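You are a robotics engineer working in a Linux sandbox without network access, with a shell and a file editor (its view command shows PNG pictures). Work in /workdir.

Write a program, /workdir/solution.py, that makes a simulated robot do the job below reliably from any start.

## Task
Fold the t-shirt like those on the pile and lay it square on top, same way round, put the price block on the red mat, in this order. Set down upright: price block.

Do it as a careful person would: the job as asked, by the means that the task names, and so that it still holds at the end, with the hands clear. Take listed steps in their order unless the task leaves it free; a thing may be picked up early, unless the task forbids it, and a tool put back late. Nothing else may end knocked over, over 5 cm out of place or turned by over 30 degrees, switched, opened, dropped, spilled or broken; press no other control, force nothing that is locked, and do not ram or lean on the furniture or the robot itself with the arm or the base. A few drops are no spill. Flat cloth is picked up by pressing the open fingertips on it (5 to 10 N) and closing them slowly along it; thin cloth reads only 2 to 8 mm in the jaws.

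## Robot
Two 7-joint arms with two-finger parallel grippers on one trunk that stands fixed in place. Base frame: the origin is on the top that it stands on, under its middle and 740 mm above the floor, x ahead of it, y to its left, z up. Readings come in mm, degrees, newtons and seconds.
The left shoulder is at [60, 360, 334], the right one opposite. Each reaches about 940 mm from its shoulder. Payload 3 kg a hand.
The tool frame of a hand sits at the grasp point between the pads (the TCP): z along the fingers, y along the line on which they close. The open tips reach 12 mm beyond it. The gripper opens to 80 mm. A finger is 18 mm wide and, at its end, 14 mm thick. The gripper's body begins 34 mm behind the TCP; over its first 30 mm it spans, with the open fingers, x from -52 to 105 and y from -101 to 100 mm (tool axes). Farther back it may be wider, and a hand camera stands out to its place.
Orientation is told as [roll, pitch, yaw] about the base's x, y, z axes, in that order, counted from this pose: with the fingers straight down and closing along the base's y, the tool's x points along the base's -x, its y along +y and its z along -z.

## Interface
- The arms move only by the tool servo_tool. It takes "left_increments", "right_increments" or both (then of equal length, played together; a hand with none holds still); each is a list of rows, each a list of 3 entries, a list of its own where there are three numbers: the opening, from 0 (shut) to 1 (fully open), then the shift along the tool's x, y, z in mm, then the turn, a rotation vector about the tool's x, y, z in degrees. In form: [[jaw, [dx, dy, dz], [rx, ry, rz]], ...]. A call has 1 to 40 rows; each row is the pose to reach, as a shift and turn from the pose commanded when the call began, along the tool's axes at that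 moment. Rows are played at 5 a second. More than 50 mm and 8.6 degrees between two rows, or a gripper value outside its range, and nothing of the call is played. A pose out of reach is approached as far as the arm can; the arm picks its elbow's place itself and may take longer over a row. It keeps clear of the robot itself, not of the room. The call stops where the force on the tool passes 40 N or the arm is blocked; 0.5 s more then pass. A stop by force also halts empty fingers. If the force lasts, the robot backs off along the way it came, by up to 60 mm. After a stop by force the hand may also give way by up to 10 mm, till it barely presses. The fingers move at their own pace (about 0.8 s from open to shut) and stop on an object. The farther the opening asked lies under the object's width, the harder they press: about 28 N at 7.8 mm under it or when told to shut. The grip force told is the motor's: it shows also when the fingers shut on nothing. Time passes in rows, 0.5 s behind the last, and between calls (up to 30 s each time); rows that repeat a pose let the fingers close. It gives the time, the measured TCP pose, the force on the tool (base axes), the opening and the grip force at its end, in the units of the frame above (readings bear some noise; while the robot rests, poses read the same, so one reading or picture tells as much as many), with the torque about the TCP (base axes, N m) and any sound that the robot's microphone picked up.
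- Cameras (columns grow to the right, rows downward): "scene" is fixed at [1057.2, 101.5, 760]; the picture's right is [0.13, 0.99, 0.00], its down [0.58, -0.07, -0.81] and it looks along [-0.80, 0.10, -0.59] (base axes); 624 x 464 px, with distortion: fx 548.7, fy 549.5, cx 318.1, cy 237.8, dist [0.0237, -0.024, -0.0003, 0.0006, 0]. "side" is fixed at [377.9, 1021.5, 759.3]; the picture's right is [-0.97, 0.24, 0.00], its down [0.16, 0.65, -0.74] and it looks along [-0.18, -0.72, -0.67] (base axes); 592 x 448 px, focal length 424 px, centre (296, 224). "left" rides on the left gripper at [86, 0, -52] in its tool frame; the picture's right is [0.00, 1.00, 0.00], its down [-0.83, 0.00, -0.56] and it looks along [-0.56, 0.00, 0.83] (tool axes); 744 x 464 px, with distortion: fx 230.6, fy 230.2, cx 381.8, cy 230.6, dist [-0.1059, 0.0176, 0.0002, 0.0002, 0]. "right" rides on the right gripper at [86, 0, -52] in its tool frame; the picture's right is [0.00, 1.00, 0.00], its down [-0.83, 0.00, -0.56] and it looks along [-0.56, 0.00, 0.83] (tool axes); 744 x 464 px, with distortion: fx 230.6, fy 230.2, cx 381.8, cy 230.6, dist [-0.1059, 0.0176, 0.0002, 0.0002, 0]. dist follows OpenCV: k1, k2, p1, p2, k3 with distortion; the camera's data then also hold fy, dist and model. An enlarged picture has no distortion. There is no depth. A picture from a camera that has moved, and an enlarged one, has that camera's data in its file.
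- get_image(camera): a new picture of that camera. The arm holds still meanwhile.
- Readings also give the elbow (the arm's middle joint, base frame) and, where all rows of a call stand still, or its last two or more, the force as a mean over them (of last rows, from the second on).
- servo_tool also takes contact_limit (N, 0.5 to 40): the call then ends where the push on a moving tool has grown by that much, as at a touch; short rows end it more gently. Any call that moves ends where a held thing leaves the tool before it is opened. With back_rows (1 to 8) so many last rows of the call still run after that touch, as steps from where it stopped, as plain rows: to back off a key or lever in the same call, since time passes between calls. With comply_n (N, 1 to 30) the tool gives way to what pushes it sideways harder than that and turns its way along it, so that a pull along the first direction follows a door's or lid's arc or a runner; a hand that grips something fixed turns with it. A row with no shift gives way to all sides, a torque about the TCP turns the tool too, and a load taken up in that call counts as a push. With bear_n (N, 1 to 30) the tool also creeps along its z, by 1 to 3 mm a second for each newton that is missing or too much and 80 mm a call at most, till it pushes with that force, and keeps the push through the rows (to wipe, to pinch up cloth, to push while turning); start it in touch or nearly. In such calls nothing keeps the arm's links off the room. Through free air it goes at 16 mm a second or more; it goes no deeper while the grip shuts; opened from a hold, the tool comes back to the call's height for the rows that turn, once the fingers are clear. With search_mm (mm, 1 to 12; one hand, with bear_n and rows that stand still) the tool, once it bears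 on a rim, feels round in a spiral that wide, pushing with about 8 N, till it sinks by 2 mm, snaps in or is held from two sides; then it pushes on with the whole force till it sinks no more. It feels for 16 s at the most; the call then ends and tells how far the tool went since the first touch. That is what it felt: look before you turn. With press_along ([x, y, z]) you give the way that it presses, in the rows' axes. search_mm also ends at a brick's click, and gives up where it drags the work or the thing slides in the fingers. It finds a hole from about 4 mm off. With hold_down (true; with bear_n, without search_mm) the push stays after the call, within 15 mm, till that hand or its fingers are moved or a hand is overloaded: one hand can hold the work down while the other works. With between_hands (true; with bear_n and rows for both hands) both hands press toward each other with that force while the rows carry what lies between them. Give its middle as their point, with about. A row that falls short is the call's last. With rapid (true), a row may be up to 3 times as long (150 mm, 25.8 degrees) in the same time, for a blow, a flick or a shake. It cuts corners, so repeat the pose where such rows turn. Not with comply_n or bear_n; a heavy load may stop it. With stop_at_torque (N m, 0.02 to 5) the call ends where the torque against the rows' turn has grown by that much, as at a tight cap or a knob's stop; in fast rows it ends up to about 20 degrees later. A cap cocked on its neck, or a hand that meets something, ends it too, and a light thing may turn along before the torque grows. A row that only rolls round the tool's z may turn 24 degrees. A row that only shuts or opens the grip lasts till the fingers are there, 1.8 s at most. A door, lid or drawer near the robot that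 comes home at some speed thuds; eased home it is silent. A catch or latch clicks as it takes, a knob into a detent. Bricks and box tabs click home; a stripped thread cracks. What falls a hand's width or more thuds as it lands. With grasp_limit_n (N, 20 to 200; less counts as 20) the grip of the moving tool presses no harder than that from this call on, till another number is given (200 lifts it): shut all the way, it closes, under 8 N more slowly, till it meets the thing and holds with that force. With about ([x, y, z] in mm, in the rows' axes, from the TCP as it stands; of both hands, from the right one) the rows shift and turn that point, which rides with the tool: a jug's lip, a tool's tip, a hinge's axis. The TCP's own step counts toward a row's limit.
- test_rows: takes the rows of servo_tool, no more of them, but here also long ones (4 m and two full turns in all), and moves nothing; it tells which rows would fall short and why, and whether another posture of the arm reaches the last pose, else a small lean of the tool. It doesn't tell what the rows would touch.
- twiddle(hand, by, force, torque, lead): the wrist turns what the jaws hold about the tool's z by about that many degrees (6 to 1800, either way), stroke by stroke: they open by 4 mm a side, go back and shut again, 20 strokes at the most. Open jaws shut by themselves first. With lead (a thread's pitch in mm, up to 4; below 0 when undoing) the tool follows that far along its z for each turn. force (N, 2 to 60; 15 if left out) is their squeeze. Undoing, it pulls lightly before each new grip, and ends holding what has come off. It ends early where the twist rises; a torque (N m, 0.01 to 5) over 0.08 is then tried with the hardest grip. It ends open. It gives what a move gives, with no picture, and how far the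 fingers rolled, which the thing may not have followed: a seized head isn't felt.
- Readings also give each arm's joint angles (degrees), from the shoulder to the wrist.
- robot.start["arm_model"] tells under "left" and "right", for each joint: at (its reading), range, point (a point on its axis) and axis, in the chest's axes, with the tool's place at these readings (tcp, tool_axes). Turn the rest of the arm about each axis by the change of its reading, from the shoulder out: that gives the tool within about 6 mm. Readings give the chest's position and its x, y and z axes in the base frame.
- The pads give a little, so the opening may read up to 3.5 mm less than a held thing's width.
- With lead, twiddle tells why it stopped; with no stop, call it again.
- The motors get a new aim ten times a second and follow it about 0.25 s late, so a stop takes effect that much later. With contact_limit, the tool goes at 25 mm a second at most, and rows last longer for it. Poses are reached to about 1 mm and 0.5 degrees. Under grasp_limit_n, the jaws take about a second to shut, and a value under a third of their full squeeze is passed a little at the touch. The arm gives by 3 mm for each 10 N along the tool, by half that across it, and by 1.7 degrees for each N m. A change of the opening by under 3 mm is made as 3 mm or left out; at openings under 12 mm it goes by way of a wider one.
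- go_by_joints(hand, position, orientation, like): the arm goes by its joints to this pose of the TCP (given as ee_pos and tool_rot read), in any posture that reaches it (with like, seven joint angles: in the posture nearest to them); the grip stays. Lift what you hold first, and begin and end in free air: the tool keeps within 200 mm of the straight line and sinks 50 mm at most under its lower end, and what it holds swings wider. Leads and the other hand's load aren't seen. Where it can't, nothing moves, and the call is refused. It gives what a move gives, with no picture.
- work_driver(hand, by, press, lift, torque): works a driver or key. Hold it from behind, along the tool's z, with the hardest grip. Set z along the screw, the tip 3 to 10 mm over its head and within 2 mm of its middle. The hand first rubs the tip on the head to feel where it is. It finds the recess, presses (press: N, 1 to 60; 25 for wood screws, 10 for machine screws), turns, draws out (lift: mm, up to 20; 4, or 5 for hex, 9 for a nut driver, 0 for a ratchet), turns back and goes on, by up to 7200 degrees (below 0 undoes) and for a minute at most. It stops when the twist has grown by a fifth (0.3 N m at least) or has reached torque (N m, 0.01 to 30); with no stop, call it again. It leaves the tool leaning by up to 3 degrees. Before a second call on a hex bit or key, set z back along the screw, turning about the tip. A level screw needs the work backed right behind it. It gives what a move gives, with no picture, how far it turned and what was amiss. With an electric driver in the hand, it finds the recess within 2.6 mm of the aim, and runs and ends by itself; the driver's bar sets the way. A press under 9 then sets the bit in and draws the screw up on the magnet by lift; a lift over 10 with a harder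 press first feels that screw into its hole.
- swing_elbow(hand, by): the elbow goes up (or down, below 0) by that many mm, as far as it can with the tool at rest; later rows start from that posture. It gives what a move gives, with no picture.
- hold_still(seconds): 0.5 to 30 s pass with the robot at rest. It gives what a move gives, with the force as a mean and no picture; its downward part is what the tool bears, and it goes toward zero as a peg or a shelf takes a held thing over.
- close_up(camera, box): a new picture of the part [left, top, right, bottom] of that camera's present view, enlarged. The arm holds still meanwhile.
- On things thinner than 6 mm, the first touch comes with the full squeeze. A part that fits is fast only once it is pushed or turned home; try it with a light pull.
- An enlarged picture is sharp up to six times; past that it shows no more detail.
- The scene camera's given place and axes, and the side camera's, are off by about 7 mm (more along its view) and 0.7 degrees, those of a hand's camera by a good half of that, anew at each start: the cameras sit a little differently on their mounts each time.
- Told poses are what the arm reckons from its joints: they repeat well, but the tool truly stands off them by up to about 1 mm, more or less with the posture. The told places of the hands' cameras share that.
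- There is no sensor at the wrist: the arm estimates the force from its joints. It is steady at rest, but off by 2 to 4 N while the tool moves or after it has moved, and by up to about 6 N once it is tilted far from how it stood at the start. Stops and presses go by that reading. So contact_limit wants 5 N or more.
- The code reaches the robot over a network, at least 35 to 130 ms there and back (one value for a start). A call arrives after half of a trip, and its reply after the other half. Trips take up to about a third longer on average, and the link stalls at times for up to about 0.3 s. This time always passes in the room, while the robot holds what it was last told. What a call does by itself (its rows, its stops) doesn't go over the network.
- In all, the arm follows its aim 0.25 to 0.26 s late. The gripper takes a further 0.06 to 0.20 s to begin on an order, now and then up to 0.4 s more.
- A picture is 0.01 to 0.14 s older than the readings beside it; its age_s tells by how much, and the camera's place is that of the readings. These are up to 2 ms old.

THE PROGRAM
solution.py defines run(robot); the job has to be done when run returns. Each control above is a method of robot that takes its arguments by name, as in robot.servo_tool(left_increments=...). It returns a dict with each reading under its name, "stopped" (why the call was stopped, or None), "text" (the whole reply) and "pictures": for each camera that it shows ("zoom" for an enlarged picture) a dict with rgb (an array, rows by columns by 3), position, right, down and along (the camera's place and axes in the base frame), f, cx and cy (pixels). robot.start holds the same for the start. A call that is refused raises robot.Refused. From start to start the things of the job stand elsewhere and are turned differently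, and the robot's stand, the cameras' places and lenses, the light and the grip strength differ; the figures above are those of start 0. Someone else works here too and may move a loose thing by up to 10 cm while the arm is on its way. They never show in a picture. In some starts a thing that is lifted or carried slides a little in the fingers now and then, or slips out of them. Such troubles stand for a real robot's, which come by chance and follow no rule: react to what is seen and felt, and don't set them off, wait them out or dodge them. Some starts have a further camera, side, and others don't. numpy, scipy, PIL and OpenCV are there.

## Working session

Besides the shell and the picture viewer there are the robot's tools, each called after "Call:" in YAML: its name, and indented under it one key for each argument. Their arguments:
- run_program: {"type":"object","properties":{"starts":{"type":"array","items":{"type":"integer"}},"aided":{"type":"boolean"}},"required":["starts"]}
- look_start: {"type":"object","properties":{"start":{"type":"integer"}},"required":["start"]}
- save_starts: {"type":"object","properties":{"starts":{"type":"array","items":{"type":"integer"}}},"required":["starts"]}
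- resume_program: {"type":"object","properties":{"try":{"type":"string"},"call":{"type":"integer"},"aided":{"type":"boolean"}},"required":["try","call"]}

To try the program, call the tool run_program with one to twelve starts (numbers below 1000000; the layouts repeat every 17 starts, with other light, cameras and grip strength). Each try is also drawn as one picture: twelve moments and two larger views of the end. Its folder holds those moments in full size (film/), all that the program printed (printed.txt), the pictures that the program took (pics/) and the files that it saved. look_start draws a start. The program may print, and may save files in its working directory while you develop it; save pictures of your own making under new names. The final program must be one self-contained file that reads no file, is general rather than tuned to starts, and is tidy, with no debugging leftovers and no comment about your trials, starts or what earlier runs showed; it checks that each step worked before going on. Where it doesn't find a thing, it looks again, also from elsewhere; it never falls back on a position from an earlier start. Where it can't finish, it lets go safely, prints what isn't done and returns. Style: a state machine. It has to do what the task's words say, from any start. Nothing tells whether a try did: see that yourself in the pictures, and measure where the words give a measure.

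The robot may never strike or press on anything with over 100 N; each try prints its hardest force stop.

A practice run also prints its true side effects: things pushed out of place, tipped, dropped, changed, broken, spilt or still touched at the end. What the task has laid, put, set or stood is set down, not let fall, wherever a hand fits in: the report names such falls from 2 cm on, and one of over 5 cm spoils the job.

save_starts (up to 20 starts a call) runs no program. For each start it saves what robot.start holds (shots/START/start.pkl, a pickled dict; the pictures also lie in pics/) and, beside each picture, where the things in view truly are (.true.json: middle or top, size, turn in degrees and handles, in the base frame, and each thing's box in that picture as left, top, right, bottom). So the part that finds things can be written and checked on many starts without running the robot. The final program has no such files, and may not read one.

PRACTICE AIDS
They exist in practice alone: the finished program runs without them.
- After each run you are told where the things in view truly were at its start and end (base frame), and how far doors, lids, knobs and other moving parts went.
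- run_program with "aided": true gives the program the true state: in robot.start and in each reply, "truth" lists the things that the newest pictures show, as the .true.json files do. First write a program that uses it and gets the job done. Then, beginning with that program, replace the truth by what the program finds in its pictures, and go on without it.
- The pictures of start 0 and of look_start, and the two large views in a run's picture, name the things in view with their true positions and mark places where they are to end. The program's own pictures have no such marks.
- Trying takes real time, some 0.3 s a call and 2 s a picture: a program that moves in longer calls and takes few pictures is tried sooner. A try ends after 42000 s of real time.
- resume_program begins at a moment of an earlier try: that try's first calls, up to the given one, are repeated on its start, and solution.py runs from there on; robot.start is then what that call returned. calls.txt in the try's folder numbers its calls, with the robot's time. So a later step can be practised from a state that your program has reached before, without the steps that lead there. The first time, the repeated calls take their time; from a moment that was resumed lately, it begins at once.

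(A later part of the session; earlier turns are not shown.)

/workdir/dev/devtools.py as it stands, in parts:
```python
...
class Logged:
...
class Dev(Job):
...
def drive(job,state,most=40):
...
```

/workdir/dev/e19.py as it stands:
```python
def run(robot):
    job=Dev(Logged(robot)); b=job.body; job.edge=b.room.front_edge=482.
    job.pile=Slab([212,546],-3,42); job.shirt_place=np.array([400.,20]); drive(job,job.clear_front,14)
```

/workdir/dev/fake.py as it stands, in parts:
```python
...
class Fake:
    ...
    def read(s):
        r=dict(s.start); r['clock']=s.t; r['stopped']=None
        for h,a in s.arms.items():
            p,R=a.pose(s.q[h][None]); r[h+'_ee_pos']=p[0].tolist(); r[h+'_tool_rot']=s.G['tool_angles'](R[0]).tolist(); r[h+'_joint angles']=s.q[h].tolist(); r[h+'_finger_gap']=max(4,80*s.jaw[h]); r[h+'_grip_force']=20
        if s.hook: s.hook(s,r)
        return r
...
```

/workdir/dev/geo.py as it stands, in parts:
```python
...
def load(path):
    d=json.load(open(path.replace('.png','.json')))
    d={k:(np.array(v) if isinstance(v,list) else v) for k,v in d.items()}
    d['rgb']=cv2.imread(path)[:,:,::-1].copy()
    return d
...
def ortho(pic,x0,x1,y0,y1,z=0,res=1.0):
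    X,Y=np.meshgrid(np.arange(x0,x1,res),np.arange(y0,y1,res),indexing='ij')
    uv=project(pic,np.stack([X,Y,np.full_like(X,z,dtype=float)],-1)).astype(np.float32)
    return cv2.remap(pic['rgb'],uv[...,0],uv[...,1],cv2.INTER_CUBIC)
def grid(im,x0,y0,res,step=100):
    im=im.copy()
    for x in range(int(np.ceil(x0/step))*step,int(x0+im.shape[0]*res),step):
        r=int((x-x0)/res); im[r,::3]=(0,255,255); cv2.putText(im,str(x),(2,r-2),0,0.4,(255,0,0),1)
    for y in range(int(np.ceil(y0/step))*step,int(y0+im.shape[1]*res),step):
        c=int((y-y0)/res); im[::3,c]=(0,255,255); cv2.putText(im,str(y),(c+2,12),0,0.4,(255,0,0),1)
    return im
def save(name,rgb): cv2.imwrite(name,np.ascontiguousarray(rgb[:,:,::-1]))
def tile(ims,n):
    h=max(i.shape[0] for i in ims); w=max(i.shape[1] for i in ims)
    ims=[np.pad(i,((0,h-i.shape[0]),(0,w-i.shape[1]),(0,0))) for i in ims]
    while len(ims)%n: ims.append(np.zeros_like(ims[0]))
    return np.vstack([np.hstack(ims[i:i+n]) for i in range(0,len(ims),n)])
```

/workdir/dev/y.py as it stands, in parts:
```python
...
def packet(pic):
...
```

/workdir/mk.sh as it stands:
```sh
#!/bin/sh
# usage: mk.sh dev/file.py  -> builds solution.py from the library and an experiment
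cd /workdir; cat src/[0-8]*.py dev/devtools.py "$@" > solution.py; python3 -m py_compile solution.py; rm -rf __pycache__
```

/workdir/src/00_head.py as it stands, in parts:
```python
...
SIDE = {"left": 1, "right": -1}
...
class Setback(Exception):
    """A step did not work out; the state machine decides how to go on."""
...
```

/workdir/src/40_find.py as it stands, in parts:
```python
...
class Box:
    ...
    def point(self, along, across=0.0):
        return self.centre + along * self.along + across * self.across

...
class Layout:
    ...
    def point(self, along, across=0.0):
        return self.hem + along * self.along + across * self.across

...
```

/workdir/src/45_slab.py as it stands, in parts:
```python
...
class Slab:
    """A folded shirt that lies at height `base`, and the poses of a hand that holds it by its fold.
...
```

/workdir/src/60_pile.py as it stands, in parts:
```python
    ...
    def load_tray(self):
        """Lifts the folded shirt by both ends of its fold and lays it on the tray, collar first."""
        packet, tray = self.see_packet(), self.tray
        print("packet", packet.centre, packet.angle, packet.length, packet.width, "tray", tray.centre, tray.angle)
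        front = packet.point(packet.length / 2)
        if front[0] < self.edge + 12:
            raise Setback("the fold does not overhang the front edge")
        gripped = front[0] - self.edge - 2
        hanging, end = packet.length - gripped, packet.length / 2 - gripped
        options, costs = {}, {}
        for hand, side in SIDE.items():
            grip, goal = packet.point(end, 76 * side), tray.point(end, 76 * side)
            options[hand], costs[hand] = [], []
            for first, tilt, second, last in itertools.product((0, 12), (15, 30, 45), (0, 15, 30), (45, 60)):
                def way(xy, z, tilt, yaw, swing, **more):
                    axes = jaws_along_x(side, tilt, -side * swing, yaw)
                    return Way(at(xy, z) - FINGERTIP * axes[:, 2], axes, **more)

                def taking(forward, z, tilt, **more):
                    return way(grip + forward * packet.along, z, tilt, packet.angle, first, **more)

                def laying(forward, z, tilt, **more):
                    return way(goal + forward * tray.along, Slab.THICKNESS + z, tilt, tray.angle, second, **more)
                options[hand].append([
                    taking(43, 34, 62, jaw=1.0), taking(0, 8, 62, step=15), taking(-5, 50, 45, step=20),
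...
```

```bash
cd /workdir; cut -c1-260 runs/026_start8/dev.txt | tail -62; ls runs/026_start8/pics | tr '\n' ' '
```

```text
STATE clear_front call 0
  #1 go_by t=193 (+2.6, real 1) L [304, 546, 399] [0, 34, 0] F[-1, 2, 1] gap 39.7/0.1 
  #2 go_by t=196 (+2.7, real 2) R [460, -360, 360] [0, 0, 0] F[0, 1, 0] gap 40.0/0.2 
  #4 go_by t=198 (+1.7, real 1) L [414, 625, 399] [0, 34, 0] F[-1, 1, 2] gap 39.7/0.1 
  #6 go_by t=199 (+1.7, real 1) L [443, 600, 199] [0, 34, 0] F[1, 0, 2] gap 39.7/0.0 
  #8 go_by t=201 (+1.5, real 1) L [414, 544, 399] [0, 34, 0] F[-1, 2, 1] gap 39.7/0.0 
PLAN move_block 35 {'l': 146}
  #10 go_by t=204 (+3.4, real 2) L [401, 600, 140] [0, 20, -15] F[1, 1, 2] gap 39.7/0.1 
  #11 servo t=206 (+1.3, real 1) L [401, 600, 140] [0, 20, -15] F[1, -1, 1] gap 79.5/0.0 
block [401. 600.] 75.0 54.7 25.6 again (array([399., 600.]), np.float64(74.5), np.float64(53.906713105813424), np.float64(24.74628412674545))
  #13 servo t=207 (+1.1, real 1) L [401, 599, 61] [0, 20, -15] F[0, 0, 1] gap 79.5/0.1 
  #14 servo t=209 (+2.3, real 1) L [401, 599, 20] [0, 20, -15] F[2, 0, 1] gap 79.5/0.1 
  #15 servo t=210 (+1.6, real 1) L [401, 599, 20] [0, 20, -15] F[0, 1, 1] gap 56.3/32.9 
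  #16 servo t=212 (+1.9, real 2) L [432, 639, 34] [0, 20, -15] F[-1, 1, 2] gap 56.3/33.4 
  #17 servo t=214 (+1.5, real 1) L [432, 639, 19] [0, 20, -15] F[0, -2, 3] gap 56.3/32.7 STOP stopped in row 1 (left hand): the force on the tool changed by as much as was asked; the commanded pose now li
  #18 servo t=217 (+2.8, real 2) L [432, 639, 140] [0, 20, -15] F[-1, 0, 1] gap 74.2/0.1 
STATE clear_front call 18
  #19 go_by t=219 (+2.2, real 1) L [309, 544, 400] [0, 34, 0] F[0, 2, 2] gap 74.2/0.1 
  #20 servo t=220 (+1.2, real 1) L [309, 545, 399] [0, 34, 0] F[0, 2, 2] gap 80.0/0.1 
  #22 go_by t=222 (+2.1, real 1) L [474, 640, 398] [0, 34, 0] F[1, 1, 1] gap 80.0/0.0 
  #24 go_by t=224 (+1.7, real 1) L [474, 641, 199] [0, 34, 0] F[0, 1, 0] gap 80.0/0.1 
  #26 go_by t=226 (+1.8, real 1) L [414, 543, 399] [0, 34, 0] F[0, 1, 3] gap 80.0/0.1 
STATE slide_tray_out call 27
  #28 go_by t=228 (+2.2, real 1) L [310, 544, 399] [0, 34, 0] F[2, -1, 1] gap 80.0/0.1 
PLAN slide_tray_out 27 {'l': 70}
  #30 go_by t=230 (+2.5, real 1) L [81, 634, 121] [11, 24, 92] F[3, 2, 0] gap 80.0/0.1 
  #31 servo t=233 (+2.7, real 1) L [80, 634, 121] [11, 24, 92] F[2, 2, 2] gap 0.0/24.2 
  #32 servo t=237 (+3.6, real 4) L [122, 605, 131] [11, 23, 92] F[0, 0, 0] gap 0.0/23.8 
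STATE slide_tray_out call 32
  #33 go_by t=239 (+2.0, real 1) L [309, 544, 399] [0, 34, 0] F[-2, 1, 0] gap 0.0/23.3 
  #34 servo t=240 (+1.8, real 1) L [309, 544, 399] [0, 34, 0] F[-2, 1, 0] gap 80.0/0.0 
STATE fetch_tray call 35
  #36 go_by t=244 (+3.1, real 2) L [442, 21, 399] [0, 34, 0] F[0, 0, 0] gap 80.0/0.1 
  truth [[330, -37, 10], [382, 101, 14], [382, 44, 5], [367, -7, 16]] [314, -3, 12] 39 0.3
PLAN ferry 34 {'l': 1}
  #38 go_by t=246 (+2.4, real 1) L [384, 526, 148] [45, 0, 90] F[1, 1, 0] gap 80.0/0.1 
  #39 servo t=250 (+4.3, real 4) L [339, 524, 106] [75, 0, 90] F[-1, 0, 1] gap 80.0/0.5 
  #40 servo t=252 (+1.8, real 2) L [340, 524, 107] [75, 0, 90] F[-1, 0, 1] gap 12.8/33.1 
  #41 servo t=254 (+1.4, real 1) L [345, 523, 139] [80, 0, 90] F[0, 1, 0] gap 12.8/33.1 
  truth [[330, -37, 10], [382, 101, 14], [382, 44, 5], [367, -7, 16]] [314, -3, 12] 39 0.3
  #42 servo t=258 (+4.8, real 4) L [494, 253, 63] [75, 0, 90] F[0, 1, 0] gap 12.8/33.0 
  truth [[330, -37, 10], [382, 101, 14], [382, 44, 5], [367, -7, 16]] [314, -3, 12] 39 0.3
  #43 servo t=264 (+5.2, real 3) L [549, 252, 134] [60, 0, 90] F[-1, 0, 2] gap 79.8/0.1 
  #44 go_by t=266 (+2.7, real 2) L [502, 254, 399] [0, 34, 0] F[1, 1, 2] gap 79.8/0.0 
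STATE load_tray call 45
  #46 go_by t=269 (+2.4, real 1) L [442, 17, 399] [0, 34, 0] F[-1, 1, 2] gap 79.8/0.1 
  truth [[330, -37, 10], [382, 101, 14], [382, 44, 5], [367, -7, 16]] [314, -3, 12] 39 0.3
packet [407.  19.] 6.0 213.7 200.9 tray [402. 252.] -0.2
PLAN load_tray 33 {'l': 25, 'r': 2}
  #48 go_by t=274 (+5.1, real 2) L [529, 111, 40] [-62, -6, -74] F[1, 2, -1] gap 79.8/0.1 
  #49 go_by t=277 (+3.7, real 2) R [545, -42, 40] [62, 0, 96] F[-1, -1, 3] gap 40.0/0.0 
  #50 servo t=279 (+1.6, real 1) L [486, 106, 14] [-62, -6, -74] F[1, 0, 3] gap 79.8/0.0 R [502, -48, 14] [62, 0, 96] F[-1, 0, 3] gap 80.0/0.1 
  #51 servo t=285 (+6.0, real 61) L [490, 106, 6] [-62, -6, -73] F[16, -5, -23] gap 15.4/33.1 R [502, -48, 14] [62, 0, 96] F[-1, 0, 4] gap 8.1/12.3 
  #52 servo t=286 (+0.9, real 10) L [490, 106, 6] [-61, -7, -73] F[2, 0, 2] gap 15.1/33.3 R [503, -48, 18] [61, 0, 96] F[-2, 0, 5] gap 8.1/11.6 STOP stopped in row 2 (left hand): the force on the tool passed its limit at 48 N (the readings are from after the 
SETBACK stopped in row 2 (left hand): the force on the tool passed its limit at 48 N (the readings are from after the stop); the commanded pose is now the measured one
  truth [[331, -35, 10], [388, 105, 12], [385, 46, 5], [371, -5, 17]] [320, 3, 18] 36 0.3
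123_left.json 123_left.png 126_left.json 126_left.png 128_left.json 128_left.png 130_left.json 130_left.png 133_left.json 133_left.png 144_left.json 144_left.png 146_left.json 146_left.png 148_left.json 148_left.png 150_left.json 150_left.png 152_left.json 152_left.png 159_left.json 159_left.png 161_left.json 161_left.png 171_left.json 171_left.png 173_left.json 173_left.png 
```

View /workdir/runs/026_start8/film.png

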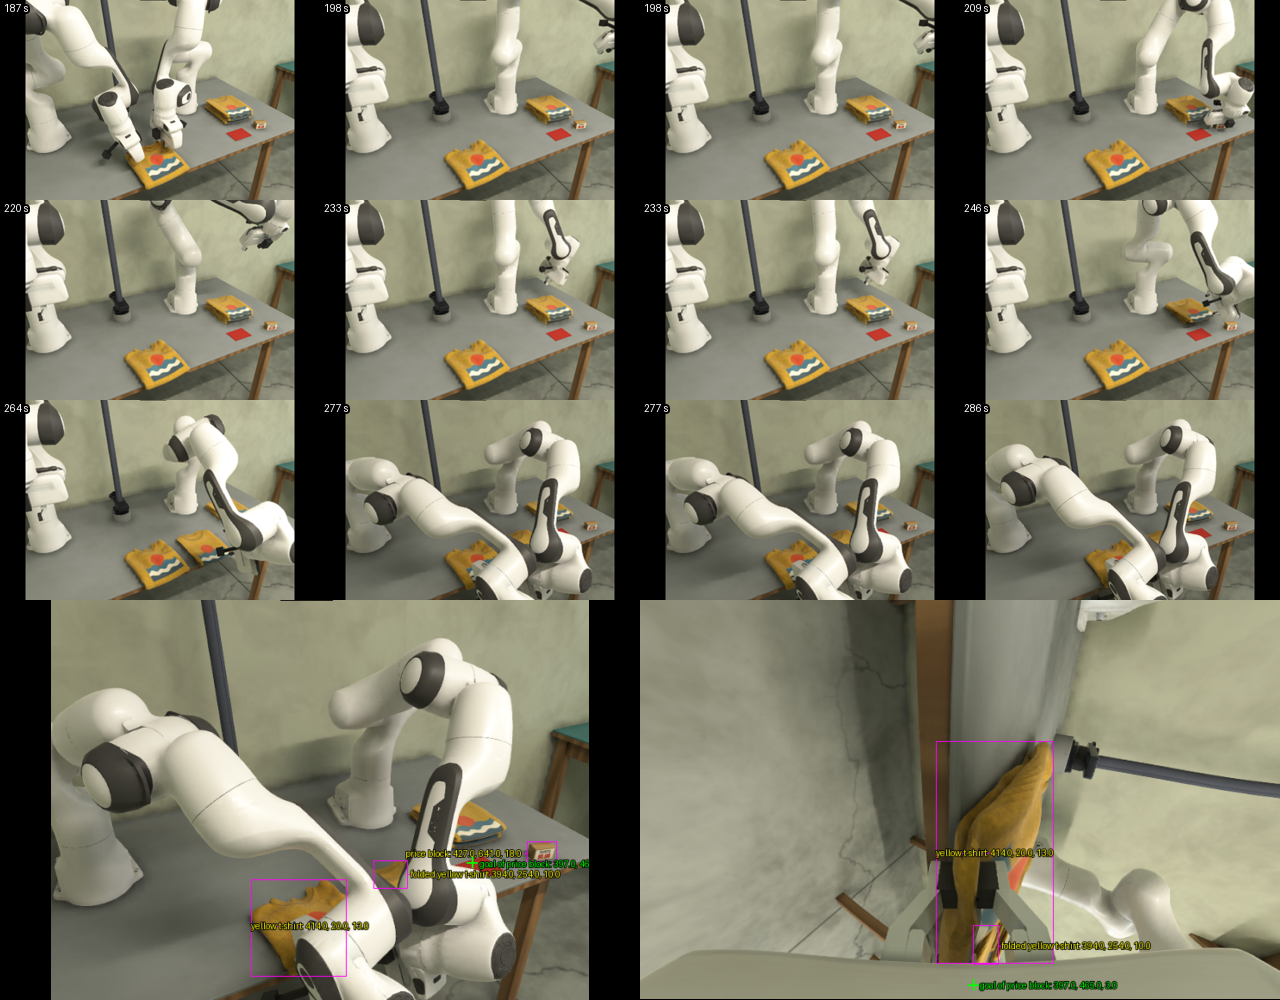

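```bash
cd /workdir && python3 - <<'E'
p='src/60_pile.py'; s=open(p).read()
s=s.replace('''        front = packet.point(packet.length / 2)
        if front[0] < self.edge + 12:
            raise Setback("the fold does not overhang the front edge")
        gripped = front[0] - self.edge - 2
        hanging, end = packet.length - gripped, packet.length / 2 - gripped
        options, costs = {}, {}
        for hand, side in SIDE.items():
            grip, goal = packet.point(end, 76 * side), tray.point(end, 76 * side)
''','''        options, costs = {}, {}
        for hand, side in SIDE.items():
            end = (self.edge + 2 - packet.point(0, 76 * side)[0]) / packet.along[0]
            hanging, gripped = packet.length / 2 + end, packet.length / 2 - end
            if gripped < 8:
                raise Setback("the fold does not overhang the front edge")
            grip, goal = packet.point(end, 76 * side), tray.point(end, 76 * side)
''')
open(p,'w').write(s)
open('dev/e19.py','w').write('''def run(robot):
    job=Dev(Logged(robot)); b=job.body; job.edge=b.room.front_edge=482.
    job.pile=Slab([218,545],-2,42); job.tray=Slab([402,252],-0.2,0); job.shirt_place=np.array([400.,20]); drive(job,job.load_tray,14)
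''')
E
./mk.sh dev/e19.py; sed -n 136,141p runs/026_start8/calls.txt | cut -c1-150
```

```text
136 258.3 s servo_tool
137 263.5 s servo_tool
138 266.2 s go_by_joints
139 266.3 s get_image
140 268.6 s go_by_joints
141 268.7 s get_image
```

Call:
resume_program:
  try: "026_start8"
  call: 139
  aided: true

```text
start 8: the program ran to its end; ended at 355 s after 36 calls; force stops 0; side effects: shop tees was pushed out of place; picture: runs/027_start8/film.png
truly, at the start (base frame, mm): yellow t-shirt middle [254.0, -52.0, 26.0], its own corners (two of the hem, then the upper outer ends) [[236.0, -47.0, 1.0], [276.0, -101.0, 1.0], [302.0, -134.0, 5.0], [180.0, 14.0, 1.0]], the middle of its top edge [268.0, -166.0, 1.0], 24% lying open; price block middle [396.0, 600.0, 18.0], turned 73.0 degrees; red mat top [397.0, 465.0, 3.0], turned 90.0 degrees; folded yellow t-shirt middle [212.0, 546.0, 52.0], turned 87.0 degrees; folded yellow t-shirt middle [208.0, 555.0, 31.0], turned 88.0 degrees; folded yellow t-shirt middle [203.0, 551.0, 10.0], turned 85.0 degrees
truly, at the end (base frame, mm): yellow t-shirt middle [338.0, 483.0, 42.0], its own corners (two of the hem, then the upper outer ends) [[373.0, 400.0, 30.0], [269.0, 453.0, 20.0], [322.0, 437.0, 53.0], [344.0, 435.0, 45.0]], the middle of its top edge [306.0, 393.0, 51.0], 22% lying open; price block middle [427.0, 641.0, 18.0], turned 74.0 degrees; red mat top [397.0, 465.0, 3.0], turned 90.0 degrees; folded yellow t-shirt middle [355.0, 352.0, 12.0], turned 142.0 degrees; folded yellow t-shirt middle [208.0, 554.0, 31.0], turned 88.0 degrees
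```

```bash
cd /workdir && cut -c1-230 runs/027_start8/dev.txt | tail -52; ls runs/027_start8/pics/*.png | xargs -n1 basename | tr '\n' ' '
```

```text
STATE load_tray call 0
  #1 go_by t=269 (+2.3, real 1) L [442, 20, 399] [0, 34, 0] F[0, 0, 2] gap 79.8/0.1 
  truth [[330, -37, 10], [382, 101, 14], [382, 44, 5], [367, -7, 16]] [314, -3, 12] 39 0.3
packet [406.  19.] 5.5 213.1 201.6 tray [402. 252.] -0.2
PLAN load_tray 34 {'l': 25, 'r': 2}
  #3 go_by t=274 (+5.0, real 3) L [537, 111, 39] [-62, -6, -74] F[1, 1, 1] gap 79.8/0.1 
  #4 go_by t=277 (+3.6, real 2) R [537, -44, 40] [62, 0, 95] F[-1, -1, 4] gap 40.0/0.1 
  #5 servo t=279 (+1.6, real 1) L [494, 106, 14] [-62, -6, -74] F[1, 0, 1] gap 79.8/0.0 R [495, -49, 13] [62, 0, 95] F[-2, -1, 4] gap 80.0/0.1 
  #6 servo t=281 (+2.4, real 23) L [494, 106, 15] [-63, -6, -74] F[-1, 0, 5] gap 6.7/32.8 R [495, -48, 14] [62, 0, 95] F[-3, 0, 6] gap 7.5/30.4 
  #7 servo t=287 (+6.0, real 66) L [277, 328, 271] [-30, 0, -90] F[0, -2, 2] gap 6.4/32.8 R [273, 171, 258] [15, -15, 86] F[0, 3, 2] gap 7.2/29.3 
  truth [[275, 224, 91], [268, 353, 123], [276, 262, 127], [274, 235, 141]] [265, 248, 94] 285 0.1
  #8 servo t=292 (+5.0, real 62) L [498, 328, 46] [-60, 0, -90] F[-2, -2, 3] gap 6.4/32.9 R [481, 171, 49] [46, -11, 79] F[0, 2, 4] gap 7.2/29.9 
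  truth [[326, 222, 31], [355, 375, 31], [364, 271, 27], [370, 235, 39]] [316, 245, 37] 68 0.3
  #9 servo t=296 (+4.0, real 18) L [544, 328, 161] [-30, 0, -90] F[1, 1, 1] gap 28.4/0.0 R [544, 172, 161] [31, -13, 82] F[-1, 1, 4] gap 28.1/0.1 
  #10 go_by t=299 (+3.1, real 2) R [460, -360, 359] [0, 0, 0] F[-1, 1, 1] gap 28.1/0.2 
  #11 go_by t=302 (+2.9, real 2) L [444, 252, 399] [0, 34, 0] F[1, 2, 1] gap 28.4/0.0 
  #12 servo t=304 (+1.4, real 1) L [444, 252, 399] [0, 34, 0] F[1, 1, 1] gap 80.0/0.0 
  truth [[325, 221, 30], [354, 376, 27], [367, 271, 26], [369, 236, 39]] [315, 246, 33] 57 0.3
loaded [ 4. 12.] -1.3 219.0 224.7
  truth [[325, 221, 30], [354, 376, 27], [367, 271, 26], [369, 236, 39]] [315, 246, 33] 57 0.3
STATE return_tray call 13
PLAN ferry 21 {'l': 0}
  #14 go_by t=307 (+3.0, real 2) L [548, 251, 124] [-72, 0, -90] F[1, 0, 0] gap 80.0/0.1 
  #15 servo t=310 (+3.4, real 10) L [489, 252, 68] [-75, 0, -90] F[-1, 0, 1] gap 80.0/0.1 
  #16 servo t=316 (+5.9, real 48) L [489, 252, 70] [-75, 0, -90] F[-2, 2, 7] gap 23.5/33.1 
  #17 servo t=318 (+2.0, real 21) L [494, 251, 144] [-80, 0, -90] F[-2, 0, 5] gap 24.1/32.4 
  truth [[338, 223, 53], [361, 377, 70], [375, 273, 75], [370, 238, 87]] [329, 250, 52] 180 0.2
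  #18 servo t=323 (+4.8, real 50) L [342, 541, 111] [-75, 0, -92] F[0, 1, 2] gap 3.5/33.8 
  truth [[373, 401, 29], [269, 452, 20], [319, 434, 60], [341, 432, 46]] [295, 392, 57] 119 0.2
  #19 servo t=329 (+6.2, real 64) L [392, 539, 174] [-50, 0, -92] F[-1, 3, 2] gap 80.0/0.1 
STATE push_tray_home call 19
PLAN push_tray_home 35 {'l': 3}
  #20 go_by t=332 (+2.6, real 8) L [408, 539, 132] [0, -30, 178] F[1, 2, 1] gap 80.0/0.1 
  #21 servo t=335 (+3.6, real 28) L [384, 539, 152] [0, -30, 178] F[1, 1, 2] gap 80.0/0.1 
  #22 go_by t=339 (+3.9, real 3) L [310, 545, 399] [0, 34, 0] F[0, 1, 0] gap 80.0/0.1 
  truth [[373, 400, 30], [269, 453, 20], [322, 437, 53], [344, 435, 45]] [306, 393, 51] 84 0.2
STATE put_block call 23
  #24 go_by t=341 (+1.6, real 1) L [415, 545, 399] [0, 34, 0] F[0, 1, 0] gap 80.0/0.0 
  #26 go_by t=342 (+1.5, real 1) L [342, 620, 399] [0, 34, 0] F[0, 1, 1] gap 80.0/0.1 
  #28 go_by t=345 (+3.1, real 2) L [342, -1, 399] [0, 34, 0] F[-2, 2, 2] gap 80.0/0.1 
  #30 go_by t=347 (+2.2, real 1) L [460, 360, 360] [0, 0, 0] F[1, 1, 3] gap 80.0/0.1 
  #31 go_by t=349 (+1.8, real 1) R [342, -401, 399] [0, 34, 0] F[0, 0, 2] gap 28.1/0.0 
  #32 servo t=351 (+1.8, real 1) R [342, -401, 399] [0, 34, 0] F[0, 0, 2] gap 79.5/0.1 
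  #34 go_by t=353 (+1.9, real 1) L [342, 330, 399] [0, 34, 0] F[0, 1, 1] gap 80.0/0.1 
  #35 go_by t=355 (+1.8, real 1) R [460, -360, 359] [0, 0, 0] F[0, 1, 1] gap 79.5/0.1 
SETBACK the red mat was not found
  truth [[373, 400, 30], [269, 453, 20], [322, 437, 53], [344, 435, 45]] [306, 393, 51] 84 0.2
172_left.png 174_left.png 187_left.png 199_left.png 201_left.png 203_left.png 205_left.png 209_right.png 213_left.png 
```

View /workdir/runs/027_start8/film.png

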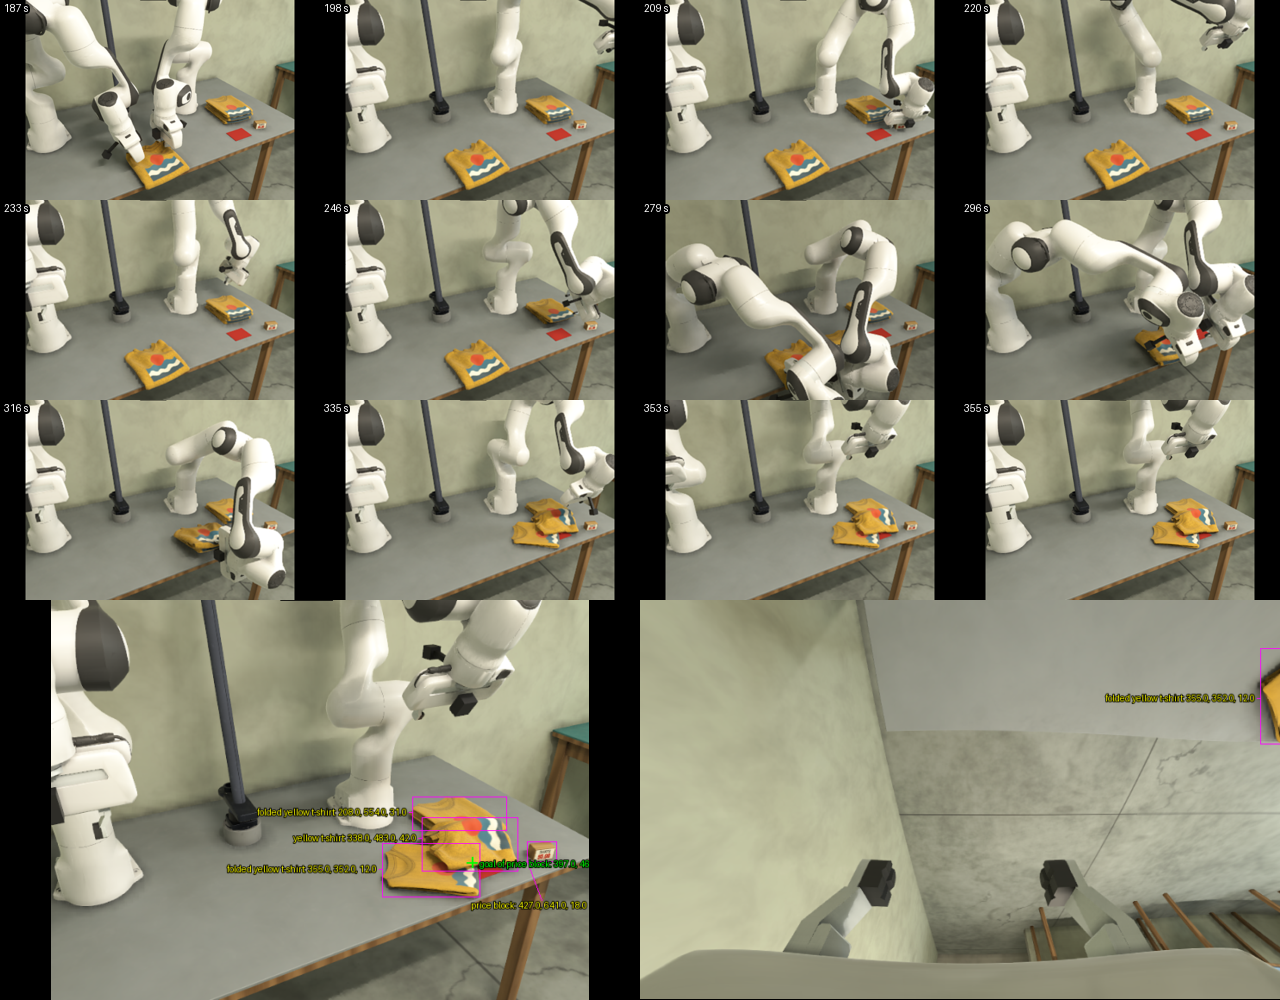

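```bash
cd /workdir/dev && cat > /tmp/v.py <<'E'
import sys; sys.path.insert(0,'/workdir/dev')
from geo import *
a=load('/workdir/runs/027_start8/pics/174_left.png'); b=load('/workdir/runs/027_start8/pics/187_left.png')
save('/tmp/s.png',tile([grid(ortho(a,250,560,-130,180,14,0.65),250,-130,0.65),grid(ortho(b,250,560,100,410,30,0.65),250,100,0.65)],2))
E
python3 /tmp/v.py; ls ../runs/027_start8/film
```

```text
00_187s.png
01_198s.png
02_209s.png
03_220s.png
04_233s.png
05_246s.png
06_279s.png
07_296s.png
08_316s.png
09_335s.png
10_353s.png
11_355s.png
```

View /tmp/s.png

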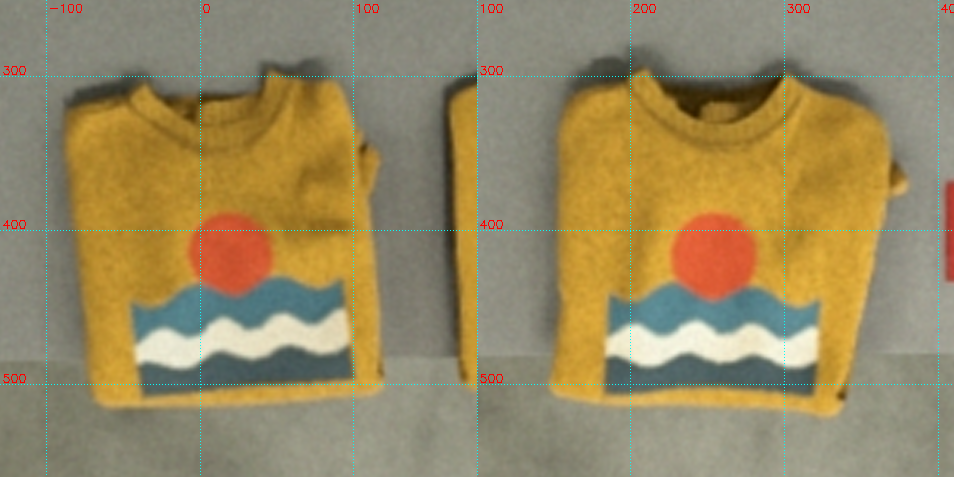

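```bash
cd /workdir/dev && cat tops.py | head -30; for s in 0 8 13 10; do grep -n -E "^STATE|^flat|^strip|SETBACK" ../runs/017_start$s/dev.txt | tr '\n' ' ' | cut -c1-420; echo; ls ../runs/017_start$s/pics/*left.png | xargs -n1 basename | tr '\n' ' '; echo; done
```

```text
"""tops.py RUN [k=v]: the straight-down wrist pictures of each start of a run, as top views"""
import sys,glob
from geo import *
res=2.0; box=(0,540,-290,290); sel=None; n=None; z=0; only=None
for a in sys.argv[2:]: exec(a)
rows=[]
for d in sorted(glob.glob('/workdir/runs/'+sys.argv[1]+'_*')):
    if only and int(d.split('start')[-1]) not in only: continue
    fs=[f for f in sorted(glob.glob(d+'/pics/*_left.png')+glob.glob(d+'/pics/*_right.png'))]
    ps=[(f,load(f)) for f in fs]; ps=[(f,p) for f,p in ps if p['along'][2]<-0.98 and abs(p['position'][1])<150]
    if sel: ps=[ps[i] for i in sel if -len(ps)<=i<len(ps)]
    ims=[]
    for f,p in ps:
        im=grid(ortho(p,*box,z,res),box[0],box[2],res); cv2.putText(im,d.split('start')[-1]+' '+f.split('/')[-1][:3],(5,im.shape[0]-8),0,0.5,(255,0,255),2); ims.append(im)
    rows.append(ims)
m=max(map(len,rows))
save('/tmp/s.png',tile([im for r in rows for im in r+[np.zeros((2,2,3),np.uint8)]*(m-len(r))],n or m))
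2:STATE survey call 2 16:STATE lift_sleeve call 18 27:STATE take_other_sleeve call 25 45:STATE spread_hem call 39 50:STATE lay_flat call 43 65:STATE fold_sides call 57 70:flat [ 74. -10.] 4.7 292.0 300.0 402.2 90:STATE fold_in_half call 78 95:strip [ 70. -32.] 8.7 177.0 189.0 406.8 107:STATE stack call 95 

000_left.png 009_left.png 012_left.png 020_left.png 022_left.png 025_left.png 034_left.png 037_left.png 039_left.png 042_left.png 044_left.png 046_left.png 060_left.png 078_left.png 105_left.png 124_left.png 126_left.png 145_left.png 
2:STATE survey call 2 15:STATE lift_sleeve call 16 26:STATE take_other_sleeve call 23 44:STATE spread_hem call 37 49:STATE lay_flat call 41 64:STATE fold_sides call 55 70:flat [125.  15.] -1.4 291.0 296.0 390.2 90:STATE fold_in_half call 77 95:strip [107.  -4.] 5.0 174.0 186.0 414.9 107:STATE stack call 94 

000_left.png 009_left.png 012_left.png 020_left.png 023_left.png 032_left.png 035_left.png 037_left.png 040_left.png 042_left.png 044_left.png 057_left.png 076_left.png 103_left.png 122_left.png 124_left.png 142_left.png 
2:STATE survey call 2 15:STATE lift_sleeve call 16 26:STATE take_other_sleeve call 23 44:STATE spread_hem call 37 49:STATE lay_flat call 41 64:STATE fold_sides call 55 70:flat [116.  10.] 0.8 297.0 311.0 396.3 90:STATE fold_in_half call 77 95:strip [110.  -6.] 4.1 169.0 176.0 405.4 107:STATE stack call 94 

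000_left.png 009_left.png 012_left.png 020_left.png 023_left.png 032_left.png 035_left.png 037_left.png 040_left.png 042_left.png 044_left.png 058_left.png 077_left.png 104_left.png 123_left.png 125_left.png 143_left.png 
2:STATE survey call 2 16:STATE lift_sleeve call 18 27:STATE take_other_sleeve call 25 45:STATE spread_hem call 39 50:STATE lay_flat call 43 55:SETBACK the hem does not lie free 

000_left.png 009_left.png 012_left.png 020_left.png 022_left.png 025_left.png 034_left.png 037_left.png 039_left.png 042_left.png 044_left.png 046_left.png 060_left.png 
```

```bash
cd /workdir/dev && cat > /tmp/v.py <<'E'
import sys,glob; sys.path.insert(0,'/workdir/dev')
from geo import *
rows=[]
for s,idx in ((0,(78,105,126)),(8,(76,103,124)),(13,(77,104,125))):
    for i,(y0,y1) in zip(idx,((-260,260),(-150,150),(-150,150))):
        p=load(glob.glob('/workdir/runs/017_start%d/pics/%03d_left.png'%(s,i))[0]); rows.append(grid(ortho(p,50,550,y0,y1,6,1.3),50,y0,1.3))
save('/tmp/s.png',np.vstack([np.hstack(rows[0:6]),np.hstack(rows[6:9]+[np.zeros_like(r) for r in rows[6:9]])]))
E
python3 /tmp/v.py
```

```text
(no output)
```

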